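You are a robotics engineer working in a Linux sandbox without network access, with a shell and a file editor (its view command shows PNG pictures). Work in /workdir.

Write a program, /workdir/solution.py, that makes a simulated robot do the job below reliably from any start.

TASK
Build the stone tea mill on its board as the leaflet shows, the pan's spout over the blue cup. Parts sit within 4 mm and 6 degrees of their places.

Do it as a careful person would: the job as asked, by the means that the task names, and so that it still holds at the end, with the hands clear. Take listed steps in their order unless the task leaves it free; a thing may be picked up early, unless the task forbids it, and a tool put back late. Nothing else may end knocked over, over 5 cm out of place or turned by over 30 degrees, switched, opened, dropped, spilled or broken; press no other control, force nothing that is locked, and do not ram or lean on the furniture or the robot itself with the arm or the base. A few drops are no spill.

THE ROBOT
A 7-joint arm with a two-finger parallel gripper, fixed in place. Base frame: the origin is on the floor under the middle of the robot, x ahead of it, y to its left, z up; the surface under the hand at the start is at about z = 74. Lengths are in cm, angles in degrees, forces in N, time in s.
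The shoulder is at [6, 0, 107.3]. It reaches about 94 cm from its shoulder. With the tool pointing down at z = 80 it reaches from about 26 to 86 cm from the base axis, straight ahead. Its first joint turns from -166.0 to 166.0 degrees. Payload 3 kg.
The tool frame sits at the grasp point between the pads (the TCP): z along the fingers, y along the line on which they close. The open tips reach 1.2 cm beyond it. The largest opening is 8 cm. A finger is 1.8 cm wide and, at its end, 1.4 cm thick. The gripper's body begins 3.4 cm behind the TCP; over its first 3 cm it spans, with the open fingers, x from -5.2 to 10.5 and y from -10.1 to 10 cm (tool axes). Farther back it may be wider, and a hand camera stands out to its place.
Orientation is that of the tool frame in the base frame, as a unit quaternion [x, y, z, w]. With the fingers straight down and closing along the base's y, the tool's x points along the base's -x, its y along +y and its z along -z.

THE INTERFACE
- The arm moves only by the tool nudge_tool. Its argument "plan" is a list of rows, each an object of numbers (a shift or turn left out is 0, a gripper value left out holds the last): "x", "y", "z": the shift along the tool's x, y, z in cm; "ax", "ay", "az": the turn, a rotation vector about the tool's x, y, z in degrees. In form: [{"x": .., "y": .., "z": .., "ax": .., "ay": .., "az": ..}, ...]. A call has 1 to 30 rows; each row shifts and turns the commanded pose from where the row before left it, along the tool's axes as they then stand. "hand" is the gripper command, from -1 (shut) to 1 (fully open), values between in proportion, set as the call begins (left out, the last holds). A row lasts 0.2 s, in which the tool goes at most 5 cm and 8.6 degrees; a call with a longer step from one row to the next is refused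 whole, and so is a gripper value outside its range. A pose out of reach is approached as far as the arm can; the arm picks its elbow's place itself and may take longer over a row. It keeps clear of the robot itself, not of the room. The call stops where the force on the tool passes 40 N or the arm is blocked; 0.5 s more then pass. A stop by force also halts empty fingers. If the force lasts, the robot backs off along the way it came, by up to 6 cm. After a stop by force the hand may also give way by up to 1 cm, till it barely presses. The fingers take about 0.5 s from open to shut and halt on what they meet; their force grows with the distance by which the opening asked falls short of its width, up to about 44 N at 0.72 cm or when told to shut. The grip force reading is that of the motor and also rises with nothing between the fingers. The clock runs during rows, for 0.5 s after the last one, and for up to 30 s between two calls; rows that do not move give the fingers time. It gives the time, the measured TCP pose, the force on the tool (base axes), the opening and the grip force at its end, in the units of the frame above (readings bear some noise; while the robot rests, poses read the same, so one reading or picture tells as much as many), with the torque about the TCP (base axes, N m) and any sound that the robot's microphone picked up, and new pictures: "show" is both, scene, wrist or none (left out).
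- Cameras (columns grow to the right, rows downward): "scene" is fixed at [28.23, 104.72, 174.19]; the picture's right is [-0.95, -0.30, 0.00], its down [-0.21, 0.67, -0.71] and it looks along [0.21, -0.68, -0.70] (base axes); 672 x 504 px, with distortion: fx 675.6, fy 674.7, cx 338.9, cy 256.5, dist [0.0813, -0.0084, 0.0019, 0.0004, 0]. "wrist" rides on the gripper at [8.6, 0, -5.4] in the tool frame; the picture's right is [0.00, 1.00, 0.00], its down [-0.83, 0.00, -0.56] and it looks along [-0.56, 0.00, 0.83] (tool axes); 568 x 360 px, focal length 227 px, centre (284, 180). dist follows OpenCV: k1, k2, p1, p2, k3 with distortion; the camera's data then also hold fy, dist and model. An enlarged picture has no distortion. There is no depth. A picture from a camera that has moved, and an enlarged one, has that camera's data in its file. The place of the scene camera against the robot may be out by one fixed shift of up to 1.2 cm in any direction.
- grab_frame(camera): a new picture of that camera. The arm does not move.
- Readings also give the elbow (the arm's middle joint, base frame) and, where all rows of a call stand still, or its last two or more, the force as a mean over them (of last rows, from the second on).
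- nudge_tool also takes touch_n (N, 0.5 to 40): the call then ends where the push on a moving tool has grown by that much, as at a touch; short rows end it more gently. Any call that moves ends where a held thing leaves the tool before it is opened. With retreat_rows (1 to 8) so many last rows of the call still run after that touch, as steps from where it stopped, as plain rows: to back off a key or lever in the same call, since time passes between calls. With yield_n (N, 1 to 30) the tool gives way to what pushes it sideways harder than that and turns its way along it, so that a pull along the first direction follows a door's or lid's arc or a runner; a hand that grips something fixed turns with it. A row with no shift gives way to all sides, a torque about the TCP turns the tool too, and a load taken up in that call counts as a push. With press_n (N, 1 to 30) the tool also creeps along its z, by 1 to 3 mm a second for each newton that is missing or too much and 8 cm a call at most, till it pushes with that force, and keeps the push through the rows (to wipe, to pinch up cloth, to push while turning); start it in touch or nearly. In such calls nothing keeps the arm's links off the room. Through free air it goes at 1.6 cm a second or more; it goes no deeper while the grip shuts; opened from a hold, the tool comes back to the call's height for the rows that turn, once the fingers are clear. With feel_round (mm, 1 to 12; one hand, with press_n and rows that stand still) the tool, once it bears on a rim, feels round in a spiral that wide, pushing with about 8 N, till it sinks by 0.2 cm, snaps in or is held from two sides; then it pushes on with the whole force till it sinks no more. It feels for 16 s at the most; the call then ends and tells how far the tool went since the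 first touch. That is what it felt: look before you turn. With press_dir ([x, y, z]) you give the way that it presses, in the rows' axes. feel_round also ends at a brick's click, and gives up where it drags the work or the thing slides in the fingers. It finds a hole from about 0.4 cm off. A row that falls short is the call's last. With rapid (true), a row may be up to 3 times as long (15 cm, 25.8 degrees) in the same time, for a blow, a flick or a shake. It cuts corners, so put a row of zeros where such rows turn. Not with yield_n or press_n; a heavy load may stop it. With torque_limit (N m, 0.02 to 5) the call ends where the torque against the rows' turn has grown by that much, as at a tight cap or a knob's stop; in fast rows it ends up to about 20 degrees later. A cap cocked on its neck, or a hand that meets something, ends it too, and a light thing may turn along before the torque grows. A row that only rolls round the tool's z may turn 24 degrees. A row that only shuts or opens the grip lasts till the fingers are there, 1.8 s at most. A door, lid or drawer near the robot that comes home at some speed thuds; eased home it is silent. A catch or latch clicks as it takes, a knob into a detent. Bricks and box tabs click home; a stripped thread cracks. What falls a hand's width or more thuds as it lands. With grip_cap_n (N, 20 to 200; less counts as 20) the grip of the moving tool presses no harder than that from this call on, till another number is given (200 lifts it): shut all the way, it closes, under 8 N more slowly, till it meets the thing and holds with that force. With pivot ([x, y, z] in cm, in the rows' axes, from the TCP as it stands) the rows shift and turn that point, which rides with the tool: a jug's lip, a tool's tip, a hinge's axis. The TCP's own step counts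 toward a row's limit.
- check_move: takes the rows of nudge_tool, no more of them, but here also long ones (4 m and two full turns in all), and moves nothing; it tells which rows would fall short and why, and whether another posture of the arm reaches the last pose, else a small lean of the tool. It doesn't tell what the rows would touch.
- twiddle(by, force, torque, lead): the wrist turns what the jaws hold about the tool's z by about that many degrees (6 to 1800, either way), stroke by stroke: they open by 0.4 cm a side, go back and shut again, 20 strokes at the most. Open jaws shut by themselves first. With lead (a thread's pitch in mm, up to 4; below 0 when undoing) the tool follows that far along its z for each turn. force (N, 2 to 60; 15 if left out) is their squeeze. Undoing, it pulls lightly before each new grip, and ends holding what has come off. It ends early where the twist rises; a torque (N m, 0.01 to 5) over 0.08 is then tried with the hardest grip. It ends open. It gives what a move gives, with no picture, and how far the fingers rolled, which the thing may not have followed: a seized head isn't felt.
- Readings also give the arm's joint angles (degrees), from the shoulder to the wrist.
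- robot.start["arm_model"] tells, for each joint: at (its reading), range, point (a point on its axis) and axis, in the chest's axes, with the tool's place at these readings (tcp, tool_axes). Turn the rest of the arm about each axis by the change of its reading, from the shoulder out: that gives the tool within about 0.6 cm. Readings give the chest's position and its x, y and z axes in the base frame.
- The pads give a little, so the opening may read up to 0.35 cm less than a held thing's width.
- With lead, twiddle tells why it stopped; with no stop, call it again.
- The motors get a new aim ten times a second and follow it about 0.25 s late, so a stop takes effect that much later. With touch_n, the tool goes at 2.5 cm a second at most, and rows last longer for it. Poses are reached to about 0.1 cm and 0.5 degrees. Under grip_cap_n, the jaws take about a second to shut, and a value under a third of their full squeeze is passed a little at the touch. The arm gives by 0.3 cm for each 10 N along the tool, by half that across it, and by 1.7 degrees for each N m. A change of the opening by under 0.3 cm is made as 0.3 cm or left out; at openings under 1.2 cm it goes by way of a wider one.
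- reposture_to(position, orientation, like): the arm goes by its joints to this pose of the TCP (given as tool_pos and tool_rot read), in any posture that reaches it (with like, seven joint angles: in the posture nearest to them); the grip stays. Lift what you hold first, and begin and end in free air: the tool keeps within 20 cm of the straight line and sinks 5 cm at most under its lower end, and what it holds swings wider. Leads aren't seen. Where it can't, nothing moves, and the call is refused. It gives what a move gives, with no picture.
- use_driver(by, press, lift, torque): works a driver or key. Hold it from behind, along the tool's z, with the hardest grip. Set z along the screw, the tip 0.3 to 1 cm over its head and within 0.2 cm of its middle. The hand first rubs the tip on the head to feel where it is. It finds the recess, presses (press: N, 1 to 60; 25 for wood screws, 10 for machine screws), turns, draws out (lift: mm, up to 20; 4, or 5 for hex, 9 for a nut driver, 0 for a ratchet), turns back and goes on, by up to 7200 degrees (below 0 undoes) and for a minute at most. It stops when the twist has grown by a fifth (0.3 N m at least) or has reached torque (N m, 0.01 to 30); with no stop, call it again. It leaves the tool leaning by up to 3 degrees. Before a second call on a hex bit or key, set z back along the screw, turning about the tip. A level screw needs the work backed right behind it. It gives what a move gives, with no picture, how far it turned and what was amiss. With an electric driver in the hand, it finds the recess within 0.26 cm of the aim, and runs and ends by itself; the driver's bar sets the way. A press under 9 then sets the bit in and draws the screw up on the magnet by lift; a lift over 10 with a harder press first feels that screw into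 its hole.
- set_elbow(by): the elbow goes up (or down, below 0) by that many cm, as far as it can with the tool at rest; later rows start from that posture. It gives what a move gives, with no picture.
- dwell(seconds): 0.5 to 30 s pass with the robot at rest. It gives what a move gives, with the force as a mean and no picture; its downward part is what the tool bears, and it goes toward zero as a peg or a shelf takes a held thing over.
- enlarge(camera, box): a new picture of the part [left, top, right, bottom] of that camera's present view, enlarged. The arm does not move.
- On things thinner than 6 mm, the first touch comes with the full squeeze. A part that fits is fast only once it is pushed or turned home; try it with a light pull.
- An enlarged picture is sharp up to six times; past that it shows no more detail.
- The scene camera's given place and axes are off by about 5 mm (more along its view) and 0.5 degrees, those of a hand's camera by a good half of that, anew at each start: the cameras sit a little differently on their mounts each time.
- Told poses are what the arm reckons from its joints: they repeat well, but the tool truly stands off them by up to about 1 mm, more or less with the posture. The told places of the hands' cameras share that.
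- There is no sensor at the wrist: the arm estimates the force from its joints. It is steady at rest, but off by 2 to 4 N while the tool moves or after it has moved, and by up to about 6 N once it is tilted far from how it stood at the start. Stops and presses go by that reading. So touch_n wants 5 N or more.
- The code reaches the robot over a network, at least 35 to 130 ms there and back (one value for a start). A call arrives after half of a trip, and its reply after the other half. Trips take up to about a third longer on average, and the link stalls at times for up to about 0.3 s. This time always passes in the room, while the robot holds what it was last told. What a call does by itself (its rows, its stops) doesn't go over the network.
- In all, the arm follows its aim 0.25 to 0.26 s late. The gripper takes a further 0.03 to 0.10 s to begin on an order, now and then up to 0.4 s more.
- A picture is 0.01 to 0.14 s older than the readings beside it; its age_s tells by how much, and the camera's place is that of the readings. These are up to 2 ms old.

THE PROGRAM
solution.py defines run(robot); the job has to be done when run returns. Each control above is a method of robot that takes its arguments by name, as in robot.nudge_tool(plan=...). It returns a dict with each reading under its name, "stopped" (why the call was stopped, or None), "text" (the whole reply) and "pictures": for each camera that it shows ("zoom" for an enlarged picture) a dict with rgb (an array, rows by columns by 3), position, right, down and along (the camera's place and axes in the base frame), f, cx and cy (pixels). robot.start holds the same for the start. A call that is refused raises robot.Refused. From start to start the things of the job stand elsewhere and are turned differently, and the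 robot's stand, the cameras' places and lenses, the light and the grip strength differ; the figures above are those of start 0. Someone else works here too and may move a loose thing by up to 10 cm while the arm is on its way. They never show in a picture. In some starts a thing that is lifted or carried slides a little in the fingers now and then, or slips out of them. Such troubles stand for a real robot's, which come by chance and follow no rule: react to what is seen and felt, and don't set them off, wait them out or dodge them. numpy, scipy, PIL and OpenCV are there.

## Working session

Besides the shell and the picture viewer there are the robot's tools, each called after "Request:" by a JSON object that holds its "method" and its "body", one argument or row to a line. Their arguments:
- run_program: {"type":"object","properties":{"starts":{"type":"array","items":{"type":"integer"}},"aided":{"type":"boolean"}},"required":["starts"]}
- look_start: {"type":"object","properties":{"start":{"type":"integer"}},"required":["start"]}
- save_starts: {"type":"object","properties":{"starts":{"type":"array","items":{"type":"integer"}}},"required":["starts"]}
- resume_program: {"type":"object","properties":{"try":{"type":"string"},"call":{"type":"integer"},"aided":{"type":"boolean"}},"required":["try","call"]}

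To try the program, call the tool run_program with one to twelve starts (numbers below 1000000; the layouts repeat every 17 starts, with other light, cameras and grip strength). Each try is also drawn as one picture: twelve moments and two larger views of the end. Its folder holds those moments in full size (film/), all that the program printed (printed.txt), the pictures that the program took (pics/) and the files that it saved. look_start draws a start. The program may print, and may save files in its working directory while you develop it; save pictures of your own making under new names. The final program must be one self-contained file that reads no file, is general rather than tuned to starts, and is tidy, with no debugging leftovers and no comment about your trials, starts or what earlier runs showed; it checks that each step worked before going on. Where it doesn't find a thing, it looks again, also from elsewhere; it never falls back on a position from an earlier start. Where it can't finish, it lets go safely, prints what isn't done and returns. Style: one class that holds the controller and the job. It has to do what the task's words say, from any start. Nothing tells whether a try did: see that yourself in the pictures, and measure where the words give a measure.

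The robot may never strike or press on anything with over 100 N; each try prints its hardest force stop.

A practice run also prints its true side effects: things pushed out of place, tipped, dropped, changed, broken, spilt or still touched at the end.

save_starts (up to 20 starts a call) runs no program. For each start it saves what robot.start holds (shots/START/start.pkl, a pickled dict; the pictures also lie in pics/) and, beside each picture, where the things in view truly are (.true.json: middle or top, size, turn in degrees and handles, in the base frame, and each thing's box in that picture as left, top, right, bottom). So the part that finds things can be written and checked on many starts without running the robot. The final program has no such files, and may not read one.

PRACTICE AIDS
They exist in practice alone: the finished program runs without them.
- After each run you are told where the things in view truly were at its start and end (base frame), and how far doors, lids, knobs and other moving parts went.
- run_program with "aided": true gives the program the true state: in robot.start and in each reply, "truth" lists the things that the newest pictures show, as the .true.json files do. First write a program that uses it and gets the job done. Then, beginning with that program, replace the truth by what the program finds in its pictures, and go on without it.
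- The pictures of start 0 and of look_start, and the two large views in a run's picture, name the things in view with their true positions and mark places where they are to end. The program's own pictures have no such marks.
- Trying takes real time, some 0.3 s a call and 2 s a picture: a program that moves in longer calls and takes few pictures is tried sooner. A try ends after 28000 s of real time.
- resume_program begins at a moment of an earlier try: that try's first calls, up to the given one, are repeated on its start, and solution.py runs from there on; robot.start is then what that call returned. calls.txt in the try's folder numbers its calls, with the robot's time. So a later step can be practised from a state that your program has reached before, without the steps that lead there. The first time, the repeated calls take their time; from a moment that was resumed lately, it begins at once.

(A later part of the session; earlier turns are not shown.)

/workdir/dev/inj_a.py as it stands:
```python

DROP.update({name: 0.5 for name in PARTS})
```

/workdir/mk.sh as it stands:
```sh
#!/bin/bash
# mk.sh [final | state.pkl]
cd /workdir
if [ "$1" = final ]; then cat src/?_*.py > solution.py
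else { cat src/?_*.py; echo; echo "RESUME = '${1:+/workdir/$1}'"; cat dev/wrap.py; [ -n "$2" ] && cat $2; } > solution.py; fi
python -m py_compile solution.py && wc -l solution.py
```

Request:
{"method": "resume_program", "body": {
  "try": "020_start9",
  "call": 74
}}

```text
start 9: the program ran to its end; ended at 61 s after 30 calls; force stops 0; side effects: none; picture: runs/022_start9/film.png
truly, at the start (base frame, cm): mill leg middle [32.2, 10.5, 78.3], turned -15.0 degrees; mill leg middle [45.8, 0.2, 78.3], turned 36.0 degrees; mill leg middle [49.5, -8.7, 78.3], turned -24.0 degrees; mill leg middle [44.6, -5.4, 78.3], turned -172.0 degrees; powder cup middle [50.1, 64.2, 76.5], turned -20.0 degrees; mill seat middle [36.8, 46.8, 75.8], turned 1.0 degrees; copper pan middle [55.8, 42.8, 75.1], turned 30.0 degrees; bed stone middle [36.7, 66.2, 76.9], turned -178.0 degrees; runner stone middle [57.8, -2.0, 76.1], turned -4.0 degrees; crank arm middle [55.7, 27.6, 74.6], turned 168.0 degrees; crank handle middle [57.0, -13.2, 76.8], turned -132.0 degrees; hopper middle [66.0, -12.5, 75.8], turned 169.0 degrees; mill brush middle [36.0, -19.0, 79.7], turned -90.0 degrees; mill board middle [42.5, 19.3, 75.2], turned -90.0 degrees
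truly, at the end (base frame, cm): mill leg middle [32.2, 10.5, 78.3], turned -15.0 degrees; mill leg middle [45.8, 0.2, 78.3], turned 36.0 degrees; mill leg middle [49.5, -8.7, 78.3], turned -24.0 degrees; mill leg middle [44.6, -5.4, 78.3], turned -172.0 degrees; powder cup middle [50.1, 64.2, 76.5], turned -20.0 degrees; mill seat middle [36.8, 46.8, 75.8], turned 1.0 degrees; copper pan middle [55.8, 42.8, 75.1], turned 30.0 degrees; bed stone middle [36.7, 66.2, 76.9], turned -178.0 degrees; runner stone middle [57.8, -2.0, 76.1], turned -4.0 degrees; crank arm middle [55.7, 27.6, 74.6], turned 168.0 degrees; crank handle middle [57.0, -13.2, 76.8], turned -132.0 degrees; hopper middle [66.0, -12.5, 75.8], turned 169.0 degrees; mill brush middle [36.0, -19.0, 79.7], turned -90.0 degrees; mill board middle [42.5, 19.3, 75.2], turned -90.0 degrees; peg rack middle [36.0, -9.0, 75.0], turned -90.0 degrees; leaflet middle [79.7, 16.8, 87.3], turned -94.0 degrees
joints [72.1, -8.6, -51.7, 152.2, -12.5, 33.8, -86.3] [22. 42. 91. 95. -0.  0.]
24 ['y0 l0: z94..80 w17 body', 'y58 l0: z94..80 w17 body', 'y0 l-10: z100..80 w16 body', 'y0 l10: z86..80 w19 body', 'y0 l0: z94..76 w17 body']
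26 ['y0 l0: z92..80 w18 body', 'y58 l0: z92..80 w18 body', 'y0 l-10: z98..80 w17 body', 'y0 l0: z92..76 w18 body']
28 ['y0 l0: z82..80 w20 body', 'y58 l0: z82..80 w20 body', 'y0 l-10: z96..80 w17 body', 'y0 l0: z82..76 w20 body']
30 ['y0 l-10: z92..80 w18 body']
32 []
```

```bash
cd /workdir && ./mk.sh "" dev/inj_a.py; rm -rf runs/00[0-8]* runs/021* runs/022*; df -h /workdir | tail -1
```

```text
1655 solution.py
/dev/vda        252G  3.4G   78G   5% /
```

Request:
{"method": "run_program", "body": {
  "starts": [26,31,27,29,30,32],
  "aided": true
}}

```text
start 26: the program ran to its end; ended at 796 s after 631 calls; force stops 0; side effects: none; picture: runs/023_start26/film.png
truly, at the start (base frame, cm): mill leg middle [32.2, 10.5, 78.3], turned -15.0 degrees; mill leg middle [45.8, 0.2, 78.3], turned 36.0 degrees; mill leg middle [49.5, -8.7, 78.3], turned -24.0 degrees; mill leg middle [44.6, -5.4, 78.3], turned -172.0 degrees; powder cup middle [50.1, 64.2, 76.5], turned -20.0 degrees; mill seat middle [36.8, 46.8, 75.8], turned 1.0 degrees; copper pan middle [55.8, 42.8, 75.1], turned 30.0 degrees; bed stone middle [36.7, 66.2, 76.9], turned -178.0 degrees; runner stone middle [57.8, -2.0, 76.1], turned -4.0 degrees; crank arm middle [55.7, 27.6, 74.6], turned 168.0 degrees; crank handle middle [57.0, -13.2, 76.8], turned -132.0 degrees; hopper middle [66.0, -12.5, 75.8], turned 169.0 degrees; mill brush middle [36.0, -19.0, 79.7], turned -90.0 degrees; peg rack middle [36.0, -9.0, 75.0], turned -90.0 degrees
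truly, at the end (base frame, cm): mill leg middle [46.6, 21.0, 79.4], turned 29.0 degrees; mill leg middle [38.5, 29.0, 79.4], turned 128.0 degrees; mill leg middle [38.6, 21.0, 79.4], turned 40.0 degrees; mill leg middle [46.5, 29.0, 79.4], turned -47.0 degrees; powder cup middle [42.5, 14.3, 77.4], turned -43.0 degrees; mill seat middle [42.6, 25.0, 84.2], turned 0.0 degrees; copper pan middle [42.6, 23.5, 84.9], turned -91.0 degrees; bed stone middle [42.6, 25.0, 87.0], turned 144.0 degrees; runner stone middle [42.6, 25.1, 89.5], turned 180.0 degrees; crank arm middle [37.0, 25.1, 89.3], turned 180.0 degrees; crank handle middle [34.9, 25.2, 91.4], turned -126.0 degrees; hopper middle [42.7, 25.1, 92.2], turned -135.0 degrees; mill brush middle [46.7, 9.3, 80.0], turned -29.0 degrees; mill board middle [42.5, 19.3, 75.2], turned -90.0 degrees; leaflet middle [79.7, 16.8, 87.3], turned -94.0 degrees
[228] pan: it slipped out of the fingers
[356] crank arm: the crank arm is not where it was
[429] crank arm: it slipped out of the fingers
[528] hopper: it slipped out of the fingers
[629] The tea mill is built.

start 31: the program ran to its end; ended at 804 s after 710 calls; force stops 0; side effects: none; picture: runs/023_start31/film.png
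truly, at the start (base frame, cm): mill leg middle [55.4, 31.8, 78.3], turned 152.0 degrees; mill leg middle [29.4, 24.5, 78.3], turned 155.0 degrees; mill leg middle [25.9, 54.0, 78.3], turned 7.0 degrees; mill leg middle [14.4, 30.1, 78.3], turned -172.0 degrees; powder cup middle [0.0, 51.9, 76.5], turned -119.0 degrees; mill seat middle [-9.4, 60.5, 75.8], turned 139.0 degrees; copper pan middle [12.7, 66.7, 75.1], turned 77.0 degrees; bed stone middle [-17.1, 76.7, 76.9], turned -50.0 degrees; runner stone middle [39.1, 29.6, 76.1], turned 77.0 degrees; crank arm middle [46.4, 42.9, 74.6], turned 150.0 degrees; crank handle middle [23.7, 21.9, 76.8], turned -83.0 degrees; hopper middle [52.0, 24.0, 75.8], turned -123.0 degrees; mill brush middle [44.8, 4.1, 79.7], turned -55.0 degrees; mill board middle [20.0, 40.1, 75.2], turned -45.0 degrees
truly, at the end (base frame, cm): mill leg middle [16.2, 38.2, 79.4], turned 47.0 degrees; mill leg middle [16.0, 49.5, 79.4], turned 73.0 degrees; mill leg middle [10.4, 43.7, 79.4], turned -23.0 degrees; mill leg middle [21.7, 44.0, 79.4], turned -178.0 degrees; powder cup middle [24.0, 36.5, 77.4], turned -125.0 degrees; mill seat middle [16.1, 43.8, 84.2], turned 46.0 degrees; copper pan middle [17.2, 42.9, 84.9], turned -44.0 degrees; bed stone middle [16.2, 43.9, 87.0], turned -75.0 degrees; runner stone middle [16.2, 44.0, 89.5], turned -134.0 degrees; crank arm middle [12.3, 39.9, 89.3], turned -134.0 degrees; crank handle middle [10.9, 38.4, 91.4], turned 37.0 degrees; hopper middle [16.2, 43.9, 92.2], turned -65.0 degrees; mill brush middle [30.3, 36.1, 80.0], turned 21.0 degrees; mill board middle [20.3, 39.9, 75.2], turned -44.0 degrees; leaflet middle [50.8, 61.4, 87.3], turned -44.0 degrees
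[111] leg 2: it slipped out of the fingers
[202] leg 3: it slipped out of the fingers
[325] seat: it slipped out of the fingers
[537] crank handle: it slipped out of the fingers
[607] hopper: it slipped out of the fingers
[707] The tea mill is built.

start 27: the program ran to its end; ended at 744 s after 636 calls; force stops 0; side effects: none; picture: runs/023_start27/film.png
truly, at the start (base frame, cm): mill leg middle [14.0, 39.8, 78.3], turned 119.0 degrees; mill leg middle [49.0, 34.2, 78.3], turned -81.0 degrees; mill leg middle [57.5, 40.4, 78.3], turned 132.0 degrees; mill leg middle [48.5, 26.5, 78.3], turned 114.0 degrees; powder cup middle [12.2, 78.4, 76.5], turned 170.0 degrees; mill seat middle [8.2, 51.8, 75.8], turned -134.0 degrees; copper pan middle [23.1, 62.8, 75.1], turned 74.0 degrees; bed stone middle [-1.7, 63.4, 76.9], turned 140.0 degrees; runner stone middle [39.1, 48.6, 76.1], turned 122.0 degrees; crank arm middle [67.0, 32.1, 74.6], turned 80.0 degrees; crank handle middle [30.1, 20.1, 76.8], turned -54.0 degrees; hopper middle [55.2, 22.0, 75.8], turned -92.0 degrees; mill brush middle [56.4, 6.8, 79.7], turned -24.0 degrees; mill board middle [30.6, 36.6, 75.2], turned -45.0 degrees
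truly, at the end (base frame, cm): mill leg middle [26.5, 35.0, 79.4], turned 105.0 degrees; mill leg middle [32.1, 40.6, 79.4], turned -21.0 degrees; mill leg middle [26.6, 46.4, 79.4], turned 144.0 degrees; powder cup middle [34.2, 33.0, 77.4], turned -81.0 degrees; mill seat middle [26.5, 40.7, 84.2], turned -135.0 degrees; copper pan middle [27.7, 39.7, 84.9], turned -44.0 degrees; bed stone middle [26.6, 40.6, 87.0], turned 98.0 degrees; runner stone middle [26.7, 40.7, 89.5], turned -135.0 degrees; crank arm middle [22.7, 36.7, 89.3], turned -136.0 degrees; crank handle middle [21.3, 35.3, 91.4], turned 96.0 degrees; hopper middle [26.7, 40.7, 92.2], turned -48.0 degrees; mill brush middle [40.5, 32.5, 80.0], turned 52.0 degrees; mill board middle [30.6, 36.6, 75.2], turned -45.0 degrees; leaflet middle [53.2, 68.4, 87.3], turned -35.0 degrees; peg rack middle [47.2, 10.8, 75.0], turned -24.0 degrees
[89] leg 1: it slipped out of the fingers
[275] cup: it slipped out of the fingers
[347] pan: it slipped out of the fingers
[505] crank handle: it slipped out of the fingers
[633] The tea mill is built.

start 29: the program ran to its end; ended at 894 s after 709 calls; force stops 0; side effects: none; picture: runs/023_start29/film.png
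truly, at the start (base frame, cm): mill leg middle [37.6, 51.8, 78.3], turned 155.0 degrees; mill leg middle [33.5, 46.8, 78.3], turned 62.0 degrees; mill leg middle [28.9, 44.8, 78.3], turned 166.0 degrees; mill leg middle [39.4, 28.8, 78.3], turned 29.0 degrees; powder cup middle [-6.3, 55.8, 76.5], turned -20.0 degrees; mill seat middle [25.4, 57.2, 75.8], turned -107.0 degrees; copper pan middle [6.8, 67.2, 75.1], turned 68.0 degrees; runner stone middle [52.8, 32.1, 76.1], turned -37.0 degrees; crank arm middle [33.1, 33.6, 74.6], turned 111.0 degrees; crank handle middle [39.9, 39.4, 76.8], turned 8.0 degrees; hopper middle [44.1, 23.4, 75.8], turned -56.0 degrees; mill brush middle [40.9, 7.8, 79.7], turned -42.0 degrees; mill board middle [16.4, 43.7, 75.2], turned -45.0 degrees; peg rack middle [33.5, 14.5, 75.0], turned -42.0 degrees; leaflet middle [45.8, 65.1, 87.3], turned -46.0 degrees
truly, at the end (base frame, cm): mill leg middle [12.4, 53.3, 79.4], turned 54.0 degrees; mill leg middle [28.6, 48.0, 75.2], turned 74.0 degrees; mill leg middle [18.1, 47.7, 79.4], turned -179.0 degrees; mill leg middle [39.4, 28.8, 78.3], turned 29.0 degrees; powder cup middle [-6.3, 55.8, 76.5], turned -20.0 degrees; mill seat middle [25.5, 57.2, 75.8], turned -107.0 degrees; copper pan middle [6.8, 67.2, 75.1], turned 68.0 degrees; bed stone middle [-15.1, 71.8, 76.9], turned 6.0 degrees; runner stone middle [52.8, 32.1, 76.1], turned -37.0 degrees; crank arm middle [33.1, 33.6, 74.6], turned 111.0 degrees; crank handle middle [39.9, 39.4, 76.8], turned 8.0 degrees; hopper middle [44.1, 23.4, 75.8], turned -56.0 degrees; mill brush middle [35.7, 46.1, 79.2], turned 68.0 degrees; mill board middle [16.5, 43.7, 75.2], turned -45.0 degrees; leaflet middle [45.8, 65.1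, 87.3], turned -46.0 degrees; peg rack middle [33.5, 14.5, 75.0], turned -42.0 degrees
[112] leg 2: it slipped out of the fingers
[189] leg 3: the brush is not where it was
[214] leg 3: the leg 3 is not where it was
[460] leg 3: the leg 3 is not where it was
[487] leg 3: the leg 3 is not where it was
[512] leg 3: the leg 3 is not where it was
[537] leg 3: the leg 3 is not where it was
[562] leg 3: the leg 3 is not where it was
[587] leg 3: the leg 3 is not where it was
[612] leg 3: the leg 3 is not where it was
[637] leg 3: the leg 3 is not where it was
[662] leg 3: the leg 3 is not where it was
[687] leg 3: the leg 3 is not where it was
[707] Not done: gave up on leg 3. Not mounted: leg 3, leg 4, seat, cup, pan, bed stone, runner s

start 30: the program ran to its end; ended at 889 s after 781 calls; force stops 0; side effects: none; picture: runs/023_start30/film.png
truly, at the start (base frame, cm): mill leg middle [48.5, 41.3, 78.3], turned -132.0 degrees; mill leg middle [35.1, 6.5, 78.3], turned -115.0 degrees; mill leg middle [21.9, 20.0, 78.3], turned 42.0 degrees; mill leg middle [48.5, 32.6, 78.3], turned -97.0 degrees; powder cup middle [1.5, 81.9, 76.5], turned 35.0 degrees; mill seat middle [28.9, 53.9, 75.8], turned -178.0 degrees; copper pan middle [12.8, 67.4, 75.1], turned 56.0 degrees; bed stone middle [-14.7, 70.3, 76.9], turned -29.0 degrees; runner stone middle [40.2, 27.2, 76.1], turned -126.0 degrees; crank arm middle [42.1, 37.2, 74.6], turned 126.0 degrees; crank handle middle [52.2, 36.3, 76.8], turned 63.0 degrees; hopper middle [46.2, 17.3, 75.8], turned -24.0 degrees; mill brush middle [42.1, 7.6, 79.7], turned -49.0 degrees; peg rack middle [35.5, 15.1, 75.0], turned -49.0 degrees
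truly, at the end (base frame, cm): mill leg middle [15.9, 38.6, 79.4], turned -102.0 degrees; mill leg middle [21.6, 44.2, 79.4], turned -121.0 degrees; mill leg middle [15.9, 49.9, 79.4], turned 127.0 degrees; mill leg middle [10.3, 44.3, 79.4], turned 37.0 degrees; powder cup middle [23.6, 36.7, 77.4], turned 24.0 degrees; mill seat middle [16.0, 44.3, 84.2], turned -135.0 degrees; copper pan middle [17.0, 43.3, 84.9], turned -45.0 degrees; bed stone middle [16.0, 44.3, 87.0], turned -56.0 degrees; runner stone middle [16.1, 44.4, 89.5], turned -133.0 degrees; crank arm middle [12.1, 40.3, 89.3], turned -136.0 degrees; crank handle middle [10.7, 38.9, 91.4], turned -46.0 degrees; hopper middle [16.1, 44.4, 92.2], turned 52.0 degrees; mill brush middle [29.9, 36.1, 80.0], turned -23.0 degrees; mill board middle [20.0, 40.2, 75.2], turned -45.0 degrees; leaflet middle [52.5, 59.5, 87.3], turned -47.0 degrees; peg rack middle [35.5, 15.1, 75.0], turned -49.0 degrees
[89] leg 1: it slipped out of the fingers
[162] leg 2: it slipped out of the fingers
[330] pan: it slipped out of the fingers
[449] crank arm: it slipped out of the fingers
[522] crank handle: it slipped out of the fingers
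[618] brush: it slipped out of the fingers
[779] The tea mill is built.

start 32: the program ran to its end; ended at 987 s after 846 calls; force stops 0; side effects: none; picture: runs/023_start32/film.png
truly, at the start (base frame, cm): mill leg middle [38.0, 62.0, 78.3], turned 38.0 degrees; mill leg middle [29.8, 59.7, 78.3], turned 139.0 degrees; mill leg middle [27.6, 38.4, 78.3], turned -161.0 degrees; mill leg middle [49.4, 43.2, 78.3], turned 57.0 degrees; powder cup middle [6.2, 42.7, 76.5], turned 11.0 degrees; mill seat middle [1.8, 66.1, 75.8], turned -44.0 degrees; copper pan middle [10.1, 82.6, 75.1], turned 117.0 degrees; bed stone middle [-14.7, 78.0, 76.9], turned 142.0 degrees; runner stone middle [36.7, 41.9, 76.1], turned -143.0 degrees; crank arm middle [24.7, 64.1, 74.6], turned 60.0 degrees; crank handle middle [20.0, 31.1, 76.8], turned 93.0 degrees; hopper middle [42.1, 33.1, 75.8], turned 48.0 degrees; mill brush middle [41.2, 15.9, 79.7], turned -47.0 degrees; mill board middle [16.5, 50.7, 75.2], turned -45.0 degrees
truly, at the end (base frame, cm): mill leg middle [12.4, 49.2, 79.4], turned 165.0 degrees; mill leg middle [18.0, 54.8, 79.4], turned 73.0 degrees; powder cup middle [20.0, 47.2, 77.4], turned 50.0 degrees; mill seat middle [12.4, 54.8, 84.2], turned 44.0 degrees; copper pan middle [13.4, 53.8, 84.9], turned -45.0 degrees; bed stone middle [12.4, 54.8, 87.0], turned 120.0 degrees; runner stone middle [12.5, 55.0, 89.5], turned -136.0 degrees; crank arm middle [8.4, 51.1, 89.3], turned -137.0 degrees; crank handle middle [6.9, 49.7, 91.4], turned 58.0 degrees; hopper middle [36.1, 56.7, 75.8], turned -161.0 degrees; mill brush middle [41.2, 15.9, 79.7], turned -47.0 degrees; peg rack middle [34.3, 23.2, 75.0], turned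 -47.0 degrees; mill board middle [16.4, 50.7, 75.2], turned -45.0 degrees
[131] leg 3: it slipped out of the fingers
[204] leg 4: it slipped out of the fingers
[365] runner stone: the runner stone is not where it was
[439] crank arm: it slipped out of the fingers
[511] crank handle: it slipped out of the fingers
[581] hopper: it slipped out of the fingers
[613] hopper: no grip is within reach
[633] hopper: no grip is within reach
[654] hopper: no grip is within reach
[675] hopper: no grip is within reach
[696] hopper: no grip is within reach
[717] hopper: no grip is within reach
[738] hopper: no grip is within reach
[759] hopper: no grip is within reach
[780] hopper: no grip is within reach
[801] hopper: no grip is within reach
[822] hopper: no grip is within reach
[843] Not done: gave up on hopper. Not mounted: hopper, brush.
```

```bash
cd /workdir && ls && wc -l src/*.py && cat src/g_robot.py
```

```text
__pycache__
dev
m.png
m2.png
mk.sh
mont.py
pics
runs
shots
solution.py
src
src_v1
src_v2
start0
  206 src/a_geom.py
   37 src/b_hand.py
  175 src/c_things.py
  137 src/d_vision.py
  164 src/e_search.py
  155 src/f_room.py
  671 src/g_robot.py
 1545 total
# ---------------------------------------------------------------- the job

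class TeaMillBuilder:
    """Controller and job.  A step that goes wrong raises RuntimeError and is tried anew."""

    def __init__(self, robot):
        self.robot = robot
        self.mount = MOUNT              # the camera's place on the tool
        self.bias = np.zeros(3)         # of the told tool place against the camera's
        self.colour = None              # of the table
        self.area = None                # the outline of the stretch of table that is in use
        self.poses = {}                 # of every thing that is known, by name
        self.lost = {}                  # the point where each missing thing was last
        self.mounted = []               # the parts that sit on the mill
        self.focus = None               # the point where the hand last worked
        self.held = None                # the part in the fingers,
        self.hold = None                # how it was taken
        self.grip = None                # and its pose in the tool's frame
        self.doubt = 0                  # how much choices vary, so that a failed one isn't repeated
        self.wound = False              # whether the elbow has swung far out of its plane
        self.random = np.random.default_rng(0)
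        self.read(robot.start)

    # ------------------------------------------------------------ what is known

    def thing(self, name):
        return SHAPES[name], self.poses[name]

    def others(self, *names):
        return [self.thing(name) for name in self.poses if name not in names]

    def middle(self, name):
        return apply(self.poses[name], SHAPES[name].middle)

    def home_of(self, name):
        return self.poses[PARTS[name].on] @ PARTS[name].home

    def inland(self, point):
        """How far a point is inside of the stretch of table that is in use."""
        return cv2.pointPolygonTest(self.area, (float(point[0]), float(point[1])), True)

    def update(self, name, pose):
        """Note a thing's pose; what is mounted goes along with the board."""
        if name == 'board':
            for part in self.mounted:
                self.poses[part] = pose @ inv(self.poses[name]) @ self.poses[part]
        if name in LEGS and pose[2, 2] < -0.9:
            pose = pose @ END_FOR_END
        if lean_of(pose) < 2.5 and abs(pose[2, 3] - TABLE) < 0.25:
            pose = shift(*pose[:2, 3], TABLE) @ turn('z', yaw_of(pose))
        self.poses[name] = pose
        self.lost.pop(name, None)

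    def lose(self, name):
        self.lost[name] = self.middle(name)
        del self.poses[name]
        if name == self.held:
            self.held = None

    def accept(self, name, leeway=1):
        """Count a part as mounted if it sits at home on all that it needs; tell whether it does."""
        part = PARTS[name]
        if name not in self.poses or set(part.needs) - {'board', *self.mounted}:
            return False
        pose, home = self.poses[name], self.home_of(name)
        if part.shape is RUNNER and self.crank_in_runner():
            home = shift(*home[:3, 3]) @ turn('z', yaw_of(pose))
        if not sits(part, pose, home, leeway):
            return False
        if part.shape is not CRANK and part.shape is not HANDLE:    # those two may sag
            yaw = yaw_of(pose if part.faces == 1 else self.poses['board'])
            self.poses[name] = shift(*pose[:2, 3], home[2, 3]) @ turn('z', yaw)
        self.mounted.append(name)
        return True

    def crank_in_runner(self):
        """Whether the crank sits in the runner, which then is turned as the crank is."""
        if 'crank arm' not in self.poses:
            return False
        crank, runner = self.poses['crank arm'], self.poses['runner stone']
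        runner = runner @ turn('z', yaw_of(inv(runner @ IN_SOCKET) @ crank))
        if not sits(PARTS['crank arm'], crank, runner @ IN_SOCKET):
            return False
        self.poses['runner stone'] = runner
        return True

    # ------------------------------------------------------------ moving

    def read(self, reply):
        rot = Rotation.from_quat(reply['tool_rot']).as_matrix()
        self.tool, self.opening = frame(rot, reply['tool_pos'] + self.bias), reply['grip_width']
        self.wound = abs(wrap(reply['joint angles'][0] - to_polar(self.tool)[0])) > 50
        if self.held:
            self.poses[self.held] = self.tool @ self.grip
            self.focus = self.middle(self.held)
            if 'left the tool' in str(reply['stopped']) or self.opening < 0.12:
                self.lose(self.held)
                raise RuntimeError('it slipped out of the fingers')
        return reply['stopped']

    def load(self):
        """Points of the fingers and of what they hold, in the tool's frame."""
        pts = hull(fingers(self.opening), 0.5)
        if self.held:
            pts = np.vstack([pts, apply(self.grip, skin_of(SHAPES[self.held])[::11])])
        return pts

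    def follow(self, poses, **options):
        """Lead the tool through some poses; tell why it stopped, if it did."""
        rows = rows_along([self.tool] + poses)
        for first in range(0, len(rows), 30):
            stopped = self.read(self.robot.nudge_tool(plan=rows[first:first + 30], **options))
            if stopped:
                return stopped
        return None

    def slide(self, goal, touch, step=0.5):
        """Go straight to a pose; tell whether a touch ended the move."""
        twist = to_twist(inv(self.tool) @ goal)
        count = int(max(np.linalg.norm(twist[:3]) / step, np.linalg.norm(twist[3:]) / 4)) + 1
        poses = [self.tool @ from_twist(twist * (i + 1) / count) for i in range(count)]
        return bool(self.follow(poses, touch_n=touch))

    def glide(self, goal):
        """Go gently to a pose close by."""
        if self.follow(paced([to_polar(self.tool), to_polar(goal)], 1)):
            raise RuntimeError('the hand was stopped')

    def set_fingers(self, opening, squeeze=200):
        self.follow([self.tool], hand=opening / 4 - 1, grip_cap_n=squeeze)

    def route(self, goal):
        """Poses that lead to a goal, over or round everything.

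        The empty hand goes high.  A part is carried slowly and low, over bare table
        and well inside of its edges.
        """
        start, end = to_polar(self.tool), to_polar(goal)
        far, load = np.linalg.norm((goal - self.tool)[:2, 3]) > 15, self.load()
        relief = np.maximum(make_relief(self.others(self.held)),
                            TABLE + (11 if far and not self.held else 2))

        def cost(place):
            pose = from_polar(place)
            rise = shortfall(relief, pose, load)[3]
            if not self.held:
                return 1 + 0.1 * max(rise, 0) + 50 * (not within_reach(shift(z=max(rise, 0)) @ pose))
            return (1 + 0.3 * (place[2] + rise - TABLE) + 1.5 * max(6 - self.inland(pose[:2, 3]), 0)
                    + 50 * (not within_reach(shift(z=rise) @ pose)))

        path = lane(start, end, cost) if far else np.linspace(start, end, 25)
        poses = [from_polar(place) for place in path]
        least = path[:, 2] + [shortfall(relief, pose, load)[3] for pose in poses]
        least[[0, -1]] = np.maximum(least, path[:, 2])[[0, -1]]
        if not self.held:
            least = np.minimum(np.maximum.accumulate(least), np.maximum.accumulate(least[::-1])[::-1])
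        way = np.cumsum([0] + [np.linalg.norm((b - a)[:2, 3]) + apart(a, b)[1] / 10
                               for a, b in zip(poses, poses[1:])])
        path[:, 2] = (least - np.abs(way - way[:, None])).max(1)
        return [pose for stretch in ([start, path[0]], path, [path[-1], end])
                for pose in paced(stretch, 2 if self.held else 4)]

    def can_follow(self, *stretches):
        """Whether the arm can follow some lists of poses, one after the other."""
        some = [pose for poses in stretches
                for pose in poses[::-(len(poses) * len(stretches) // 29 + 1)][::-1]]
        with suppress(self.robot.Refused):
            return not some or 'would fall short' not in self.robot.check_move(
                plan=rows_along([self.tool] + some[-30:]))
        return False

    def travel(self, goals):
        """Go to the first of some poses that the arm can reach; give its index."""
        for index, goal in enumerate(goals[:16]):
            poses = self.route(goal)
            if self.can_follow(poses):
                stopped = self.follow(poses)
                if stopped or apart(self.tool, goal)[0] > 1:
                    raise RuntimeError(f'the arm did not arrive ({stopped})')
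                return index
        if self.wound and not self.held and goals and self.withdraw():
            return self.travel(goals)
        raise RuntimeError('out of reach')

    def withdraw(self):
        """Bring the hand up and in, and unwind the arm; tell whether it now is at ease."""
        bearing, _, height, *_ = to_polar(self.tool)
        ease = from_polar([bearing, 46, max(height, TABLE + 33), 0, 0, 0])
        poses = self.route(ease)
        if self.can_follow(poses):
            self.follow(poses)
        else:
            self.slide(frame(self.tool[:3, :3], ease[:3, 3]), 15)
        if self.wound and self.tool[2, 3] > TABLE + 22:
            with suppress(self.robot.Refused):
                self.read(self.robot.reposture_to(
                    position=ease[:3, 3].tolist(), like=[bearing, *EASY_JOINTS],
                    orientation=Rotation.from_matrix(ease[:3, :3]).as_quat().tolist()))
        return not self.wound

    # ------------------------------------------------------------ looking

    def snap(self, box=None):
        """A view of the wrist camera, or of a part of its picture."""
        if box is None:
            picture = self.robot.grab_frame(camera='wrist')['pictures']['wrist']
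        else:
            picture = self.robot.enlarge(camera='wrist', box=box)['pictures']['zoom']
        view = make_view(picture, self.mount, self.opening)
        self.bias += 0.3 * (view.tool - self.tool)[:3, 3]
        self.tool = view.tool
        return view

    def zoom(self, pts, border):
        """A view that is enlarged round some points."""
        pixels, depth = project(view_from(self.tool, self.mount, self.opening), pts)
        border = border * WRIST_F / np.median(depth)
        lo, hi = (pixels.min(0) - border).clip(0), np.minimum(pixels.max(0) + border, WRIST_SIZE)
        size = WRIST_SIZE * max(0.2, *(hi - lo) / WRIST_SIZE)
        if size[0] > 0.8 * WRIST_SIZE[0]:
            return self.snap()
        corner = np.clip((lo + hi - size) / 2, 0, WRIST_SIZE - size)
        return self.snap(np.r_[corner, corner + size].astype(int).tolist())

    def look(self, name):
        return self.zoom(apply(self.poses[name], skin_of(SHAPES[name])[::11]), 1.2)

    def view_point(self, point, swing, distance, slant):
        """Bring the camera to a side of a point, counted from the robot's; tell whether it got there."""
        relief, load, poses = make_relief(self.others(self.held)), self.load(), []
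        bearing = heading(SHOULDER - point) + swing
        place = apply(shift(*point) @ turn('z', bearing) @ turn('y', slant), (0, 0, distance))
        for pitch, yaw in product((0, -15, -30, 15), (0, 25, -25, 50, -50)):
            tool = (shift(*place) @ turn('z', bearing + 180 + yaw) @ turn('y', pitch) @ DOWN
                    @ shift(*-self.mount[:3, 3]))
            tool = shift(z=max(0, shortfall(relief, tool, load)[-1])) @ tool
            poses += [tool] * bool(within_reach(tool))
        with suppress(RuntimeError):
            return self.travel(poses) >= 0
        return False

    def circle(self, point, swings, distance, radius):
        """Views of what is within a radius of a point, from several sides."""
        return [view for swing in swings if self.view_point(point, swing, distance, 33)
                for view in (self.snap(), self.zoom(point[None], radius))]

    def refine(self, name, views, slack=None):
        """Fit a thing to some views; tell whether it is seen there, or None if it can't be."""
        shape, pose = self.thing(name)
        if slack is None:
            slack = LEVEL if lean_of(pose) < 0.1 else FREE / 2
        close, wide = (fit(shape, pose, views, slack, self.others(name), reach=reach)
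                       for reach in (0.2, 0.6))
        found = wide if wide.quality > close.quality + 0.02 else close
        if found.count < 40:
            return None
        if found.quality > SEEN:
            self.update(name, found.pose)
        return found.quality > SEEN or close.quality > 0.7 * SEEN and name in self.mounted

    def measure(self, name, slack=None):
        """Refine a thing's pose from where the camera is; tell how far it was off."""
        before = self.middle(name)
        if self.refine(name, [self.look(name)], slack) is False:
            raise RuntimeError(f'the {name} is not where it was')
        return np.linalg.norm(self.middle(name) - before)

    def measure_grip(self):
        """Measure how the held part sits in the fingers, where it may have slid or swung."""
        view, best = self.look(self.held), Record(quality=SEEN - 0.03, pose=None)
        for swing, slip in product((0, -15, 15, -30, 30, -50, 50, -75, 75), (0, 0.8, 1.6, 2.4)):
            guess = shift(z=-slip) @ view.tool @ turn('y', swing) @ self.grip
            found = fit(SHAPES[self.held], guess, [view], np.array([0.5, 0.1, 0.5, 3, 6, 3]),
                        self.others(self.held), view.tool, reach=0.4)
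            if found.count >= 30 and found.quality > best.quality + 0.03:
                best = found
            if best.quality > 0.55 - abs(swing) / 300:
                break
        if best.pose is None:
            raise RuntimeError('it is not in the fingers as it was')
        self.grip, self.poses[self.held] = inv(view.tool) @ best.pose, best.pose

    def find_upright(self, name, views, centre, reach):
        """Search some views for a thing that stands on the table; tell whether it was found."""
        shape = SHAPES[name]
        guesses = upright_guesses(shape, views, self.colour, centre, reach)
        slack = LEVEL * (1, 1, 10 if shape.round else 1, 1, 1, 1)
        for found in search(shape, guesses, views, self.colour, slack, self.others(name))[:1]:
            if found.merit > 0.17:
                self.update(name, found.pose)
                return True
        return False

    def sightings(self, name, views, centre, reach):
        """Fits of a part that may lie anyhow near a place, the likeliest first."""
        shape, others = SHAPES[name], self.others(name)
< truncated lines 320-394 >
...name in PARTS:
            self.accept(name, 1.8 if name in before else 1)

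    def revise(self, name, views, sound):
        """Fit a thing to the views of a review; add it to the sound ones if it is still there.

        A mounted part under one that is sound and in its place needs no more than its turn measured.
        """
        cover = COVERS.get(name)
        if name not in PARTS:
            if self.refine(name, views) is False:
                self.find_upright(name, views, self.middle(name), 15)
        elif (cover in sound and cover in self.mounted and PARTS[cover].on in self.poses
              and sits(PARTS[cover], self.poses[cover], self.home_of(cover), 1.5, turned=False)):
            if SHAPES[name] is PAN:
                self.refine(name, views, LEVEL)
        elif self.refine(name, views, FREE / 2) is False:
            self.lose(name)
            return
        sound.add(name)

    def seek(self, name):
        """Look for a missing part in ever farther places."""
        lo, hi = self.area.min((0, 1)), self.area.max((0, 1))
        places = [np.r_[place, TABLE] for place in lattice(lo, hi, 22)
                  if self.inland(place) > -12 and np.linalg.norm(place - SHOULDER[:2]) < 78]
        last = self.lost[name]
        for place in [last] + sorted(places, key=lambda place: np.linalg.norm(place - last)):
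            self.review(place)
            if name in self.poses:
                return True
        return False

    def find_socket(self):
        """Go round the runner till its socket shows; tell whether it did."""
        name = 'runner stone'
        for swing in (0, -80, 80, 160, -130, 40, -40, 120):
            if self.view_point(self.middle(name), swing, 20, 45):
                view = self.look(name)
                if self.refine(name, [view]) is False:
                    raise RuntimeError(f'the {name} is not where it was')
                pose = face_socket(self.poses[name], view, self.others(name))
                if pose is not None:
                    self.poses[name] = pose
                    self.refine(name, [view])
                    return True
        return False

    # ------------------------------------------------------------ planning

    def homes(self, name, hold, grip, relief):
        """The ways in which a gripped part can go home, the best first."""
        home, options = self.home_of(name), []
        for turned in alike(PARTS[name]) if hold.fits else []:
            option = rate(relief, home @ turned @ grip, hold.load)
            option.turned = turned
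            options.append(option)
        return cheapest(options)

    def plan(self, name, aside, without=None):
        """Grips with room both where a part is and where it goes, the best first.

        A part goes aside if that is asked for, or to be taken anew if no grip lets it go home.
        """
        part, pose = PARTS[name], self.poses[name]
        relief, bare = make_relief(self.others(name, without)), make_relief([])
        picks, plans = [], []
        for rank, hold in enumerate(part.holds):
            for grip in grips_of(part, hold, pose):
                pick = rate(relief, pose @ grip, hold.load, hold.play)
                pick.cost += rank + self.doubt * self.random.random()
                pick.hold, pick.grip = hold, inv(pose) @ pick.tool
                picks.append(pick)
        for pick in cheapest(picks):
            if len(plans) > 20 and pick.cost > min(plan.cost for plan in plans):
                break
            pick.hover = clear_of(part.shape, pose, pick.tool)
            if shortfall(relief, pick.hover, pick.hold.load)[0] > 0:
                continue
            ends = [] if aside else self.homes(name, pick.hold, pick.grip, relief)[:1]
            for rest in rests_of(part, pick.hold, pick.grip):
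                tool = rest.pose @ pick.grip
                end = rate(bare, shift(55) @ turn('z', -yaw_of(tool @ DOWN)) @ tool, pick.hold.load, 0.7)
                ends.append(Record(cost=rest.cost + end.cost, tool=None))
            plans += [Record(**{**vars(pick), 'cost': pick.cost + end.cost, 'end': end.tool})
                      for end in cheapest(ends)[:2]]
        return cheapest(plans)

    def free_spots(self):
        """Poses of the tool that put the held part down in the open, the best first."""
        part, relief = PARTS[self.held], make_relief(self.others(self.held))
        room = CELL * cv2.distanceTransform(np.uint8(relief[..., 0] <= FLOOR), cv2.DIST_L2, 5)
        radius, places, spots = span_of(part.shape), [], []
        for place in lattice(self.area.min((0, 1)), self.area.max((0, 1)), 3):
            free = min(room[cells(place[None])][0] - radius, self.inland(place) - 1)
            cost = (0.08 * np.linalg.norm(place - self.tool[:2, 3]) - min(free, 9)
                    + (np.linalg.norm(place - SHOULDER[:2]) / 12 - 4.4) ** 2)
            places += [Record(cost=cost, at=place)] * int(free > 1)
        grip, first = inv(self.grip), part.holds[0]
        for place, rest in product(cheapest(places)[:10], rests_of(part, self.hold, grip)):
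            for yaw in range(0, 360, 30):
                pose = shift(*place.at) @ turn('z', yaw) @ rest.pose
                spot = rate(relief, pose @ grip, self.hold.load, 0.8)
                spot.cost += place.cost + rest.cost + (1 + self.doubt) * self.random.random()
                if part.shape is CRANK:
                    spot.cost += min(rate(relief, pose @ shift(*first.at) @ DOWN, first.load).cost, 20)
                spots.append(spot)
        return [spot.tool for spot in cheapest(spots)]

    def peeks(self, name, tool):
        """Tool poses near a given one from which a thing shows past the held part."""
        relief, load, options = make_relief(self.others(self.held)), self.load(), []
        for offset in product((0, 4, 8, -5), (0, -6, 6, -12, 12), (0, 6)):
            pose = shift(*apply(turn('z', yaw_of(tool @ DOWN)), offset)) @ tool
            pose = shift(z=max(0, shortfall(relief, pose, load)[3])) @ pose
            if within_reach(pose):
                things = self.others(name, self.held) + [(SHAPES[self.held], pose @ self.grip)]
                view = view_from(pose, self.mount, self.opening)
                count = len(edges_in_sight(view, *self.thing(name), things))
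                options.append(Record(cost=-count / (20 + apart(pose, tool)[0]), tool=pose))
        return [option.tool for option in cheapest(options)]

    def in_the_way(self, name):
        """The loose parts that lie on the board or on a part, with that part: the topmost first."""
        loose = [other for other in reversed(PARTS) if other in self.poses and other not in self.mounted]
        maps, pile = {other: height_map([self.thing(other)]) for other in ('board', *loose)}, [name]
        for _ in range(3):
            pile = [upper for upper in loose if upper in pile
                    or any(lies_on(maps[upper], maps[lower]) for lower in ('board', *pile))]
        return sorted(pile, key=lambda lower: any(lies_on(maps[upper], maps[lower])
                                                  for upper in pile if upper != PARTS[lower].on))

    # ------------------------------------------------------------ handling

    def grasp(self, name, plans):
        """Close the fingers on a part, by the first of some plans that the arm can follow."""
        for plan in plans[:40]:
            onward = [] if plan.end is None else paced(np.linspace(
                to_polar(plan.tool), to_polar(plan.end), 9), 4.5)
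            if self.can_follow(self.route(shift(z=1.5) @ plan.hover), [plan.hover, plan.tool], onward):
                break
        else:
            raise RuntimeError('no grip is within reach')
        self.set_fingers(plan.hold.gap)
        self.travel([shift(z=1.5) @ plan.hover])
        if self.measure(name) > 0.8:
            raise RuntimeError('it has moved')
        goal = self.poses[name] @ plan.grip
        if (self.slide(clear_of(*self.thing(name), goal), 8) or self.slide(goal, 8)
                or apart(self.tool, goal)[0] > 0.4):
            raise RuntimeError('the fingers did not get round it')
        if self.measure(name) > 0.4:
            raise RuntimeError('it has moved')
        self.set_fingers(0, PARTS[name].squeeze)
        if abs(self.opening - plan.hold.width) > 0.5:
            self.set_fingers(plan.hold.gap)
            raise RuntimeError('the fingers missed it')
        self.held, self.hold, self.grip = name, plan.hold, inv(self.tool) @ self.poses[name]

    def lift(self):
        """Draw the held part off the table, or out of what it sticks in."""
        part, pose = PARTS[self.held], self.poses[self.held]
        way = way_out(pose)
        if part.on in self.poses and misfit(part, pose, self.home_of(self.held))[:2].max() < part.entry:
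            way = -pose[:3, :3] @ part.way if part.shape is CRANK else way
        self.glide(shift(*3 * way) @ self.tool)
        self.measure_grip()

    def let_go(self):
        """Open the fingers, draw them off the part and see how it stands."""
        name, self.held = self.held, None
        self.update(name, self.poses[name])
        self.set_fingers(self.hold.gap)
        self.glide(shift(z=1.5) @ clear_of(*self.thing(name), self.tool))
        self.measure(name, FREE / 2)

    def set_down(self):
        """Put the held part down in the open, as upright as the grip allows, or else where it is."""
        pose = None
        for _ in range(3):
            with suppress(RuntimeError):
                if self.held and pose is None:
                    spots = self.free_spots()
                    pose = spots[self.travel([shift(z=2) @ spot for spot in spots])] @ self.grip
                    self.measure_grip()
        if self.held:
            pose = resting(*self.thing(self.held)) if pose is None else pose
            self.slide(shift(z=-0.3) @ pose @ inv(self.grip), 6, 0.25)
            self.let_go()

    def insert(self, name, turned):
        """Bring the held part over its seat, measure both, and push it home by touch."""
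        part = PARTS[name]

        def tool_at(short, rise=0, aside=(0, 0, 0)):
            """The tool's pose with the part so far short of home, and so far over that."""
            return (shift(z=rise) @ self.home_of(name) @ shift(*(aside - short * part.way)) @ turned
                    @ inv(self.grip))

        for attempt in range(4):
            self.travel(self.peeks(part.on, tool_at(part.entry + 0.5, 1.5)))
            self.measure_grip()
            self.measure(part.on)
            self.travel([tool_at(part.entry + 0.5, 1.5)])
            self.measure_grip()
            aside = np.cross(part.way, self.random.normal(0, 0.07 * attempt, 3))
            if not self.slide(tool_at(part.entry + 0.3, 0, aside), 6):
                for _ in range(3):
                    self.slide(tool_at(-part.past, 0, aside), 6, 0.25)
                    if misfit(part, self.poses[name] @ inv(turned), self.home_of(name))[0] < 0.25:
                        return
            self.slide(tool_at(part.entry + 0.5, 0, aside), 20)
        raise RuntimeError('it does not go in')

    def pick(self, name, aside):
        """Take a part, or a neighbour that leaves no room for that; tell whether it may go home."""
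        self.focus = self.middle(name)
        if SHAPES[name] is RUNNER and not aside:
            aside = not self.find_socket()
        if self.wound:
            self.withdraw()
        plans = self.plan(name, aside)
        loose = [other for other in PARTS if other in self.poses and other not in (name, *self.mounted)]
        for other in sorted(loose, key=lambda other: np.linalg.norm(self.middle(other) - self.focus))[:4]:
            if not plans and self.plan(name, aside, other):
                plans = self.plan(other, True)
                if plans:
                    name, aside, self.focus = other, True, self.middle(other)
        self.grasp(name, plans)
        self.lift()
        return not aside

    def work_on(self, name):
        """Mount a part, or do the next thing that leads to that."""
        pile = self.in_the_way(name)
        homes = (self.pick(pile[0], pile != [name])
                 and self.homes(name, self.hold, inv(self.grip), make_relief(self.others(name))))
        if not homes:
            self.set_down()
            return
        self.insert(name, homes[0].turned)
        self.let_go()
        if not self.accept(name):
            raise RuntimeError('it does not sit as it should')

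    def check(self):
        """Look the whole mill over and turn the crank to the front; tell whether all is well."""
        self.focus = apply(self.poses['board'], (-3, 0, 0))
        self.review(self.focus)
        if len(self.mounted) < len(PARTS):
            return False
        askew = wrap(yaw_of(self.poses['crank arm']) - yaw_of(self.poses['board']) - 90)
        if abs(askew) < 2.5:
            return True
        self.grasp('crank handle', self.plan('crank handle', False))
        axis, start = shift(*self.poses['runner stone'][:3, 3]), self.tool
        swings = [axis @ turn('z', angle) @ inv(axis)
                  for angle in np.linspace(0, np.clip(-askew, -40, 40), 21)]
        self.follow([swing @ start for swing in swings[1:]], touch_n=12)
        for name in ('runner stone', 'crank arm'):
            self.poses[name] = self.tool @ inv(start) @ self.poses[name]
        self.let_go()
        return False

    def assemble(self):
        """Mount the parts in their order, till all is checked or one of them defies every try."""
        tries = Counter()
        while True:
            name = next((name for name in PARTS if name not in self.mounted), 'the last check')
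            self.doubt = 2 * tries[name]
            tries[name] += 1
            if tries[name] > 12 or name in self.lost and not self.seek(name):
                raise RuntimeError(f'gave up on {name}')
            try:
                if name not in PARTS:
                    if self.check():
                        return
                elif name not in self.mounted:
                    self.work_on(name)
            except RuntimeError as trouble:
                print(f'{name}: {trouble}')
                place = self.focus
                with suppress(RuntimeError):
                    self.set_down()
                self.review(place)

    def build(self):
        try:
            self.survey()
            self.assemble()
            print('The tea mill is built.')
        except (RuntimeError, self.robot.Refused) as trouble:
            missing = ', '.join(name for name in PARTS if name not in self.mounted)
            print(f'Not done: {trouble}. Not mounted: {missing or "nothing"}.')
        for step in (self.set_down, self.withdraw):
            with suppress(RuntimeError, self.robot.Refused):
                step()


def run(robot):
    TeaMillBuilder(robot).build()
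```

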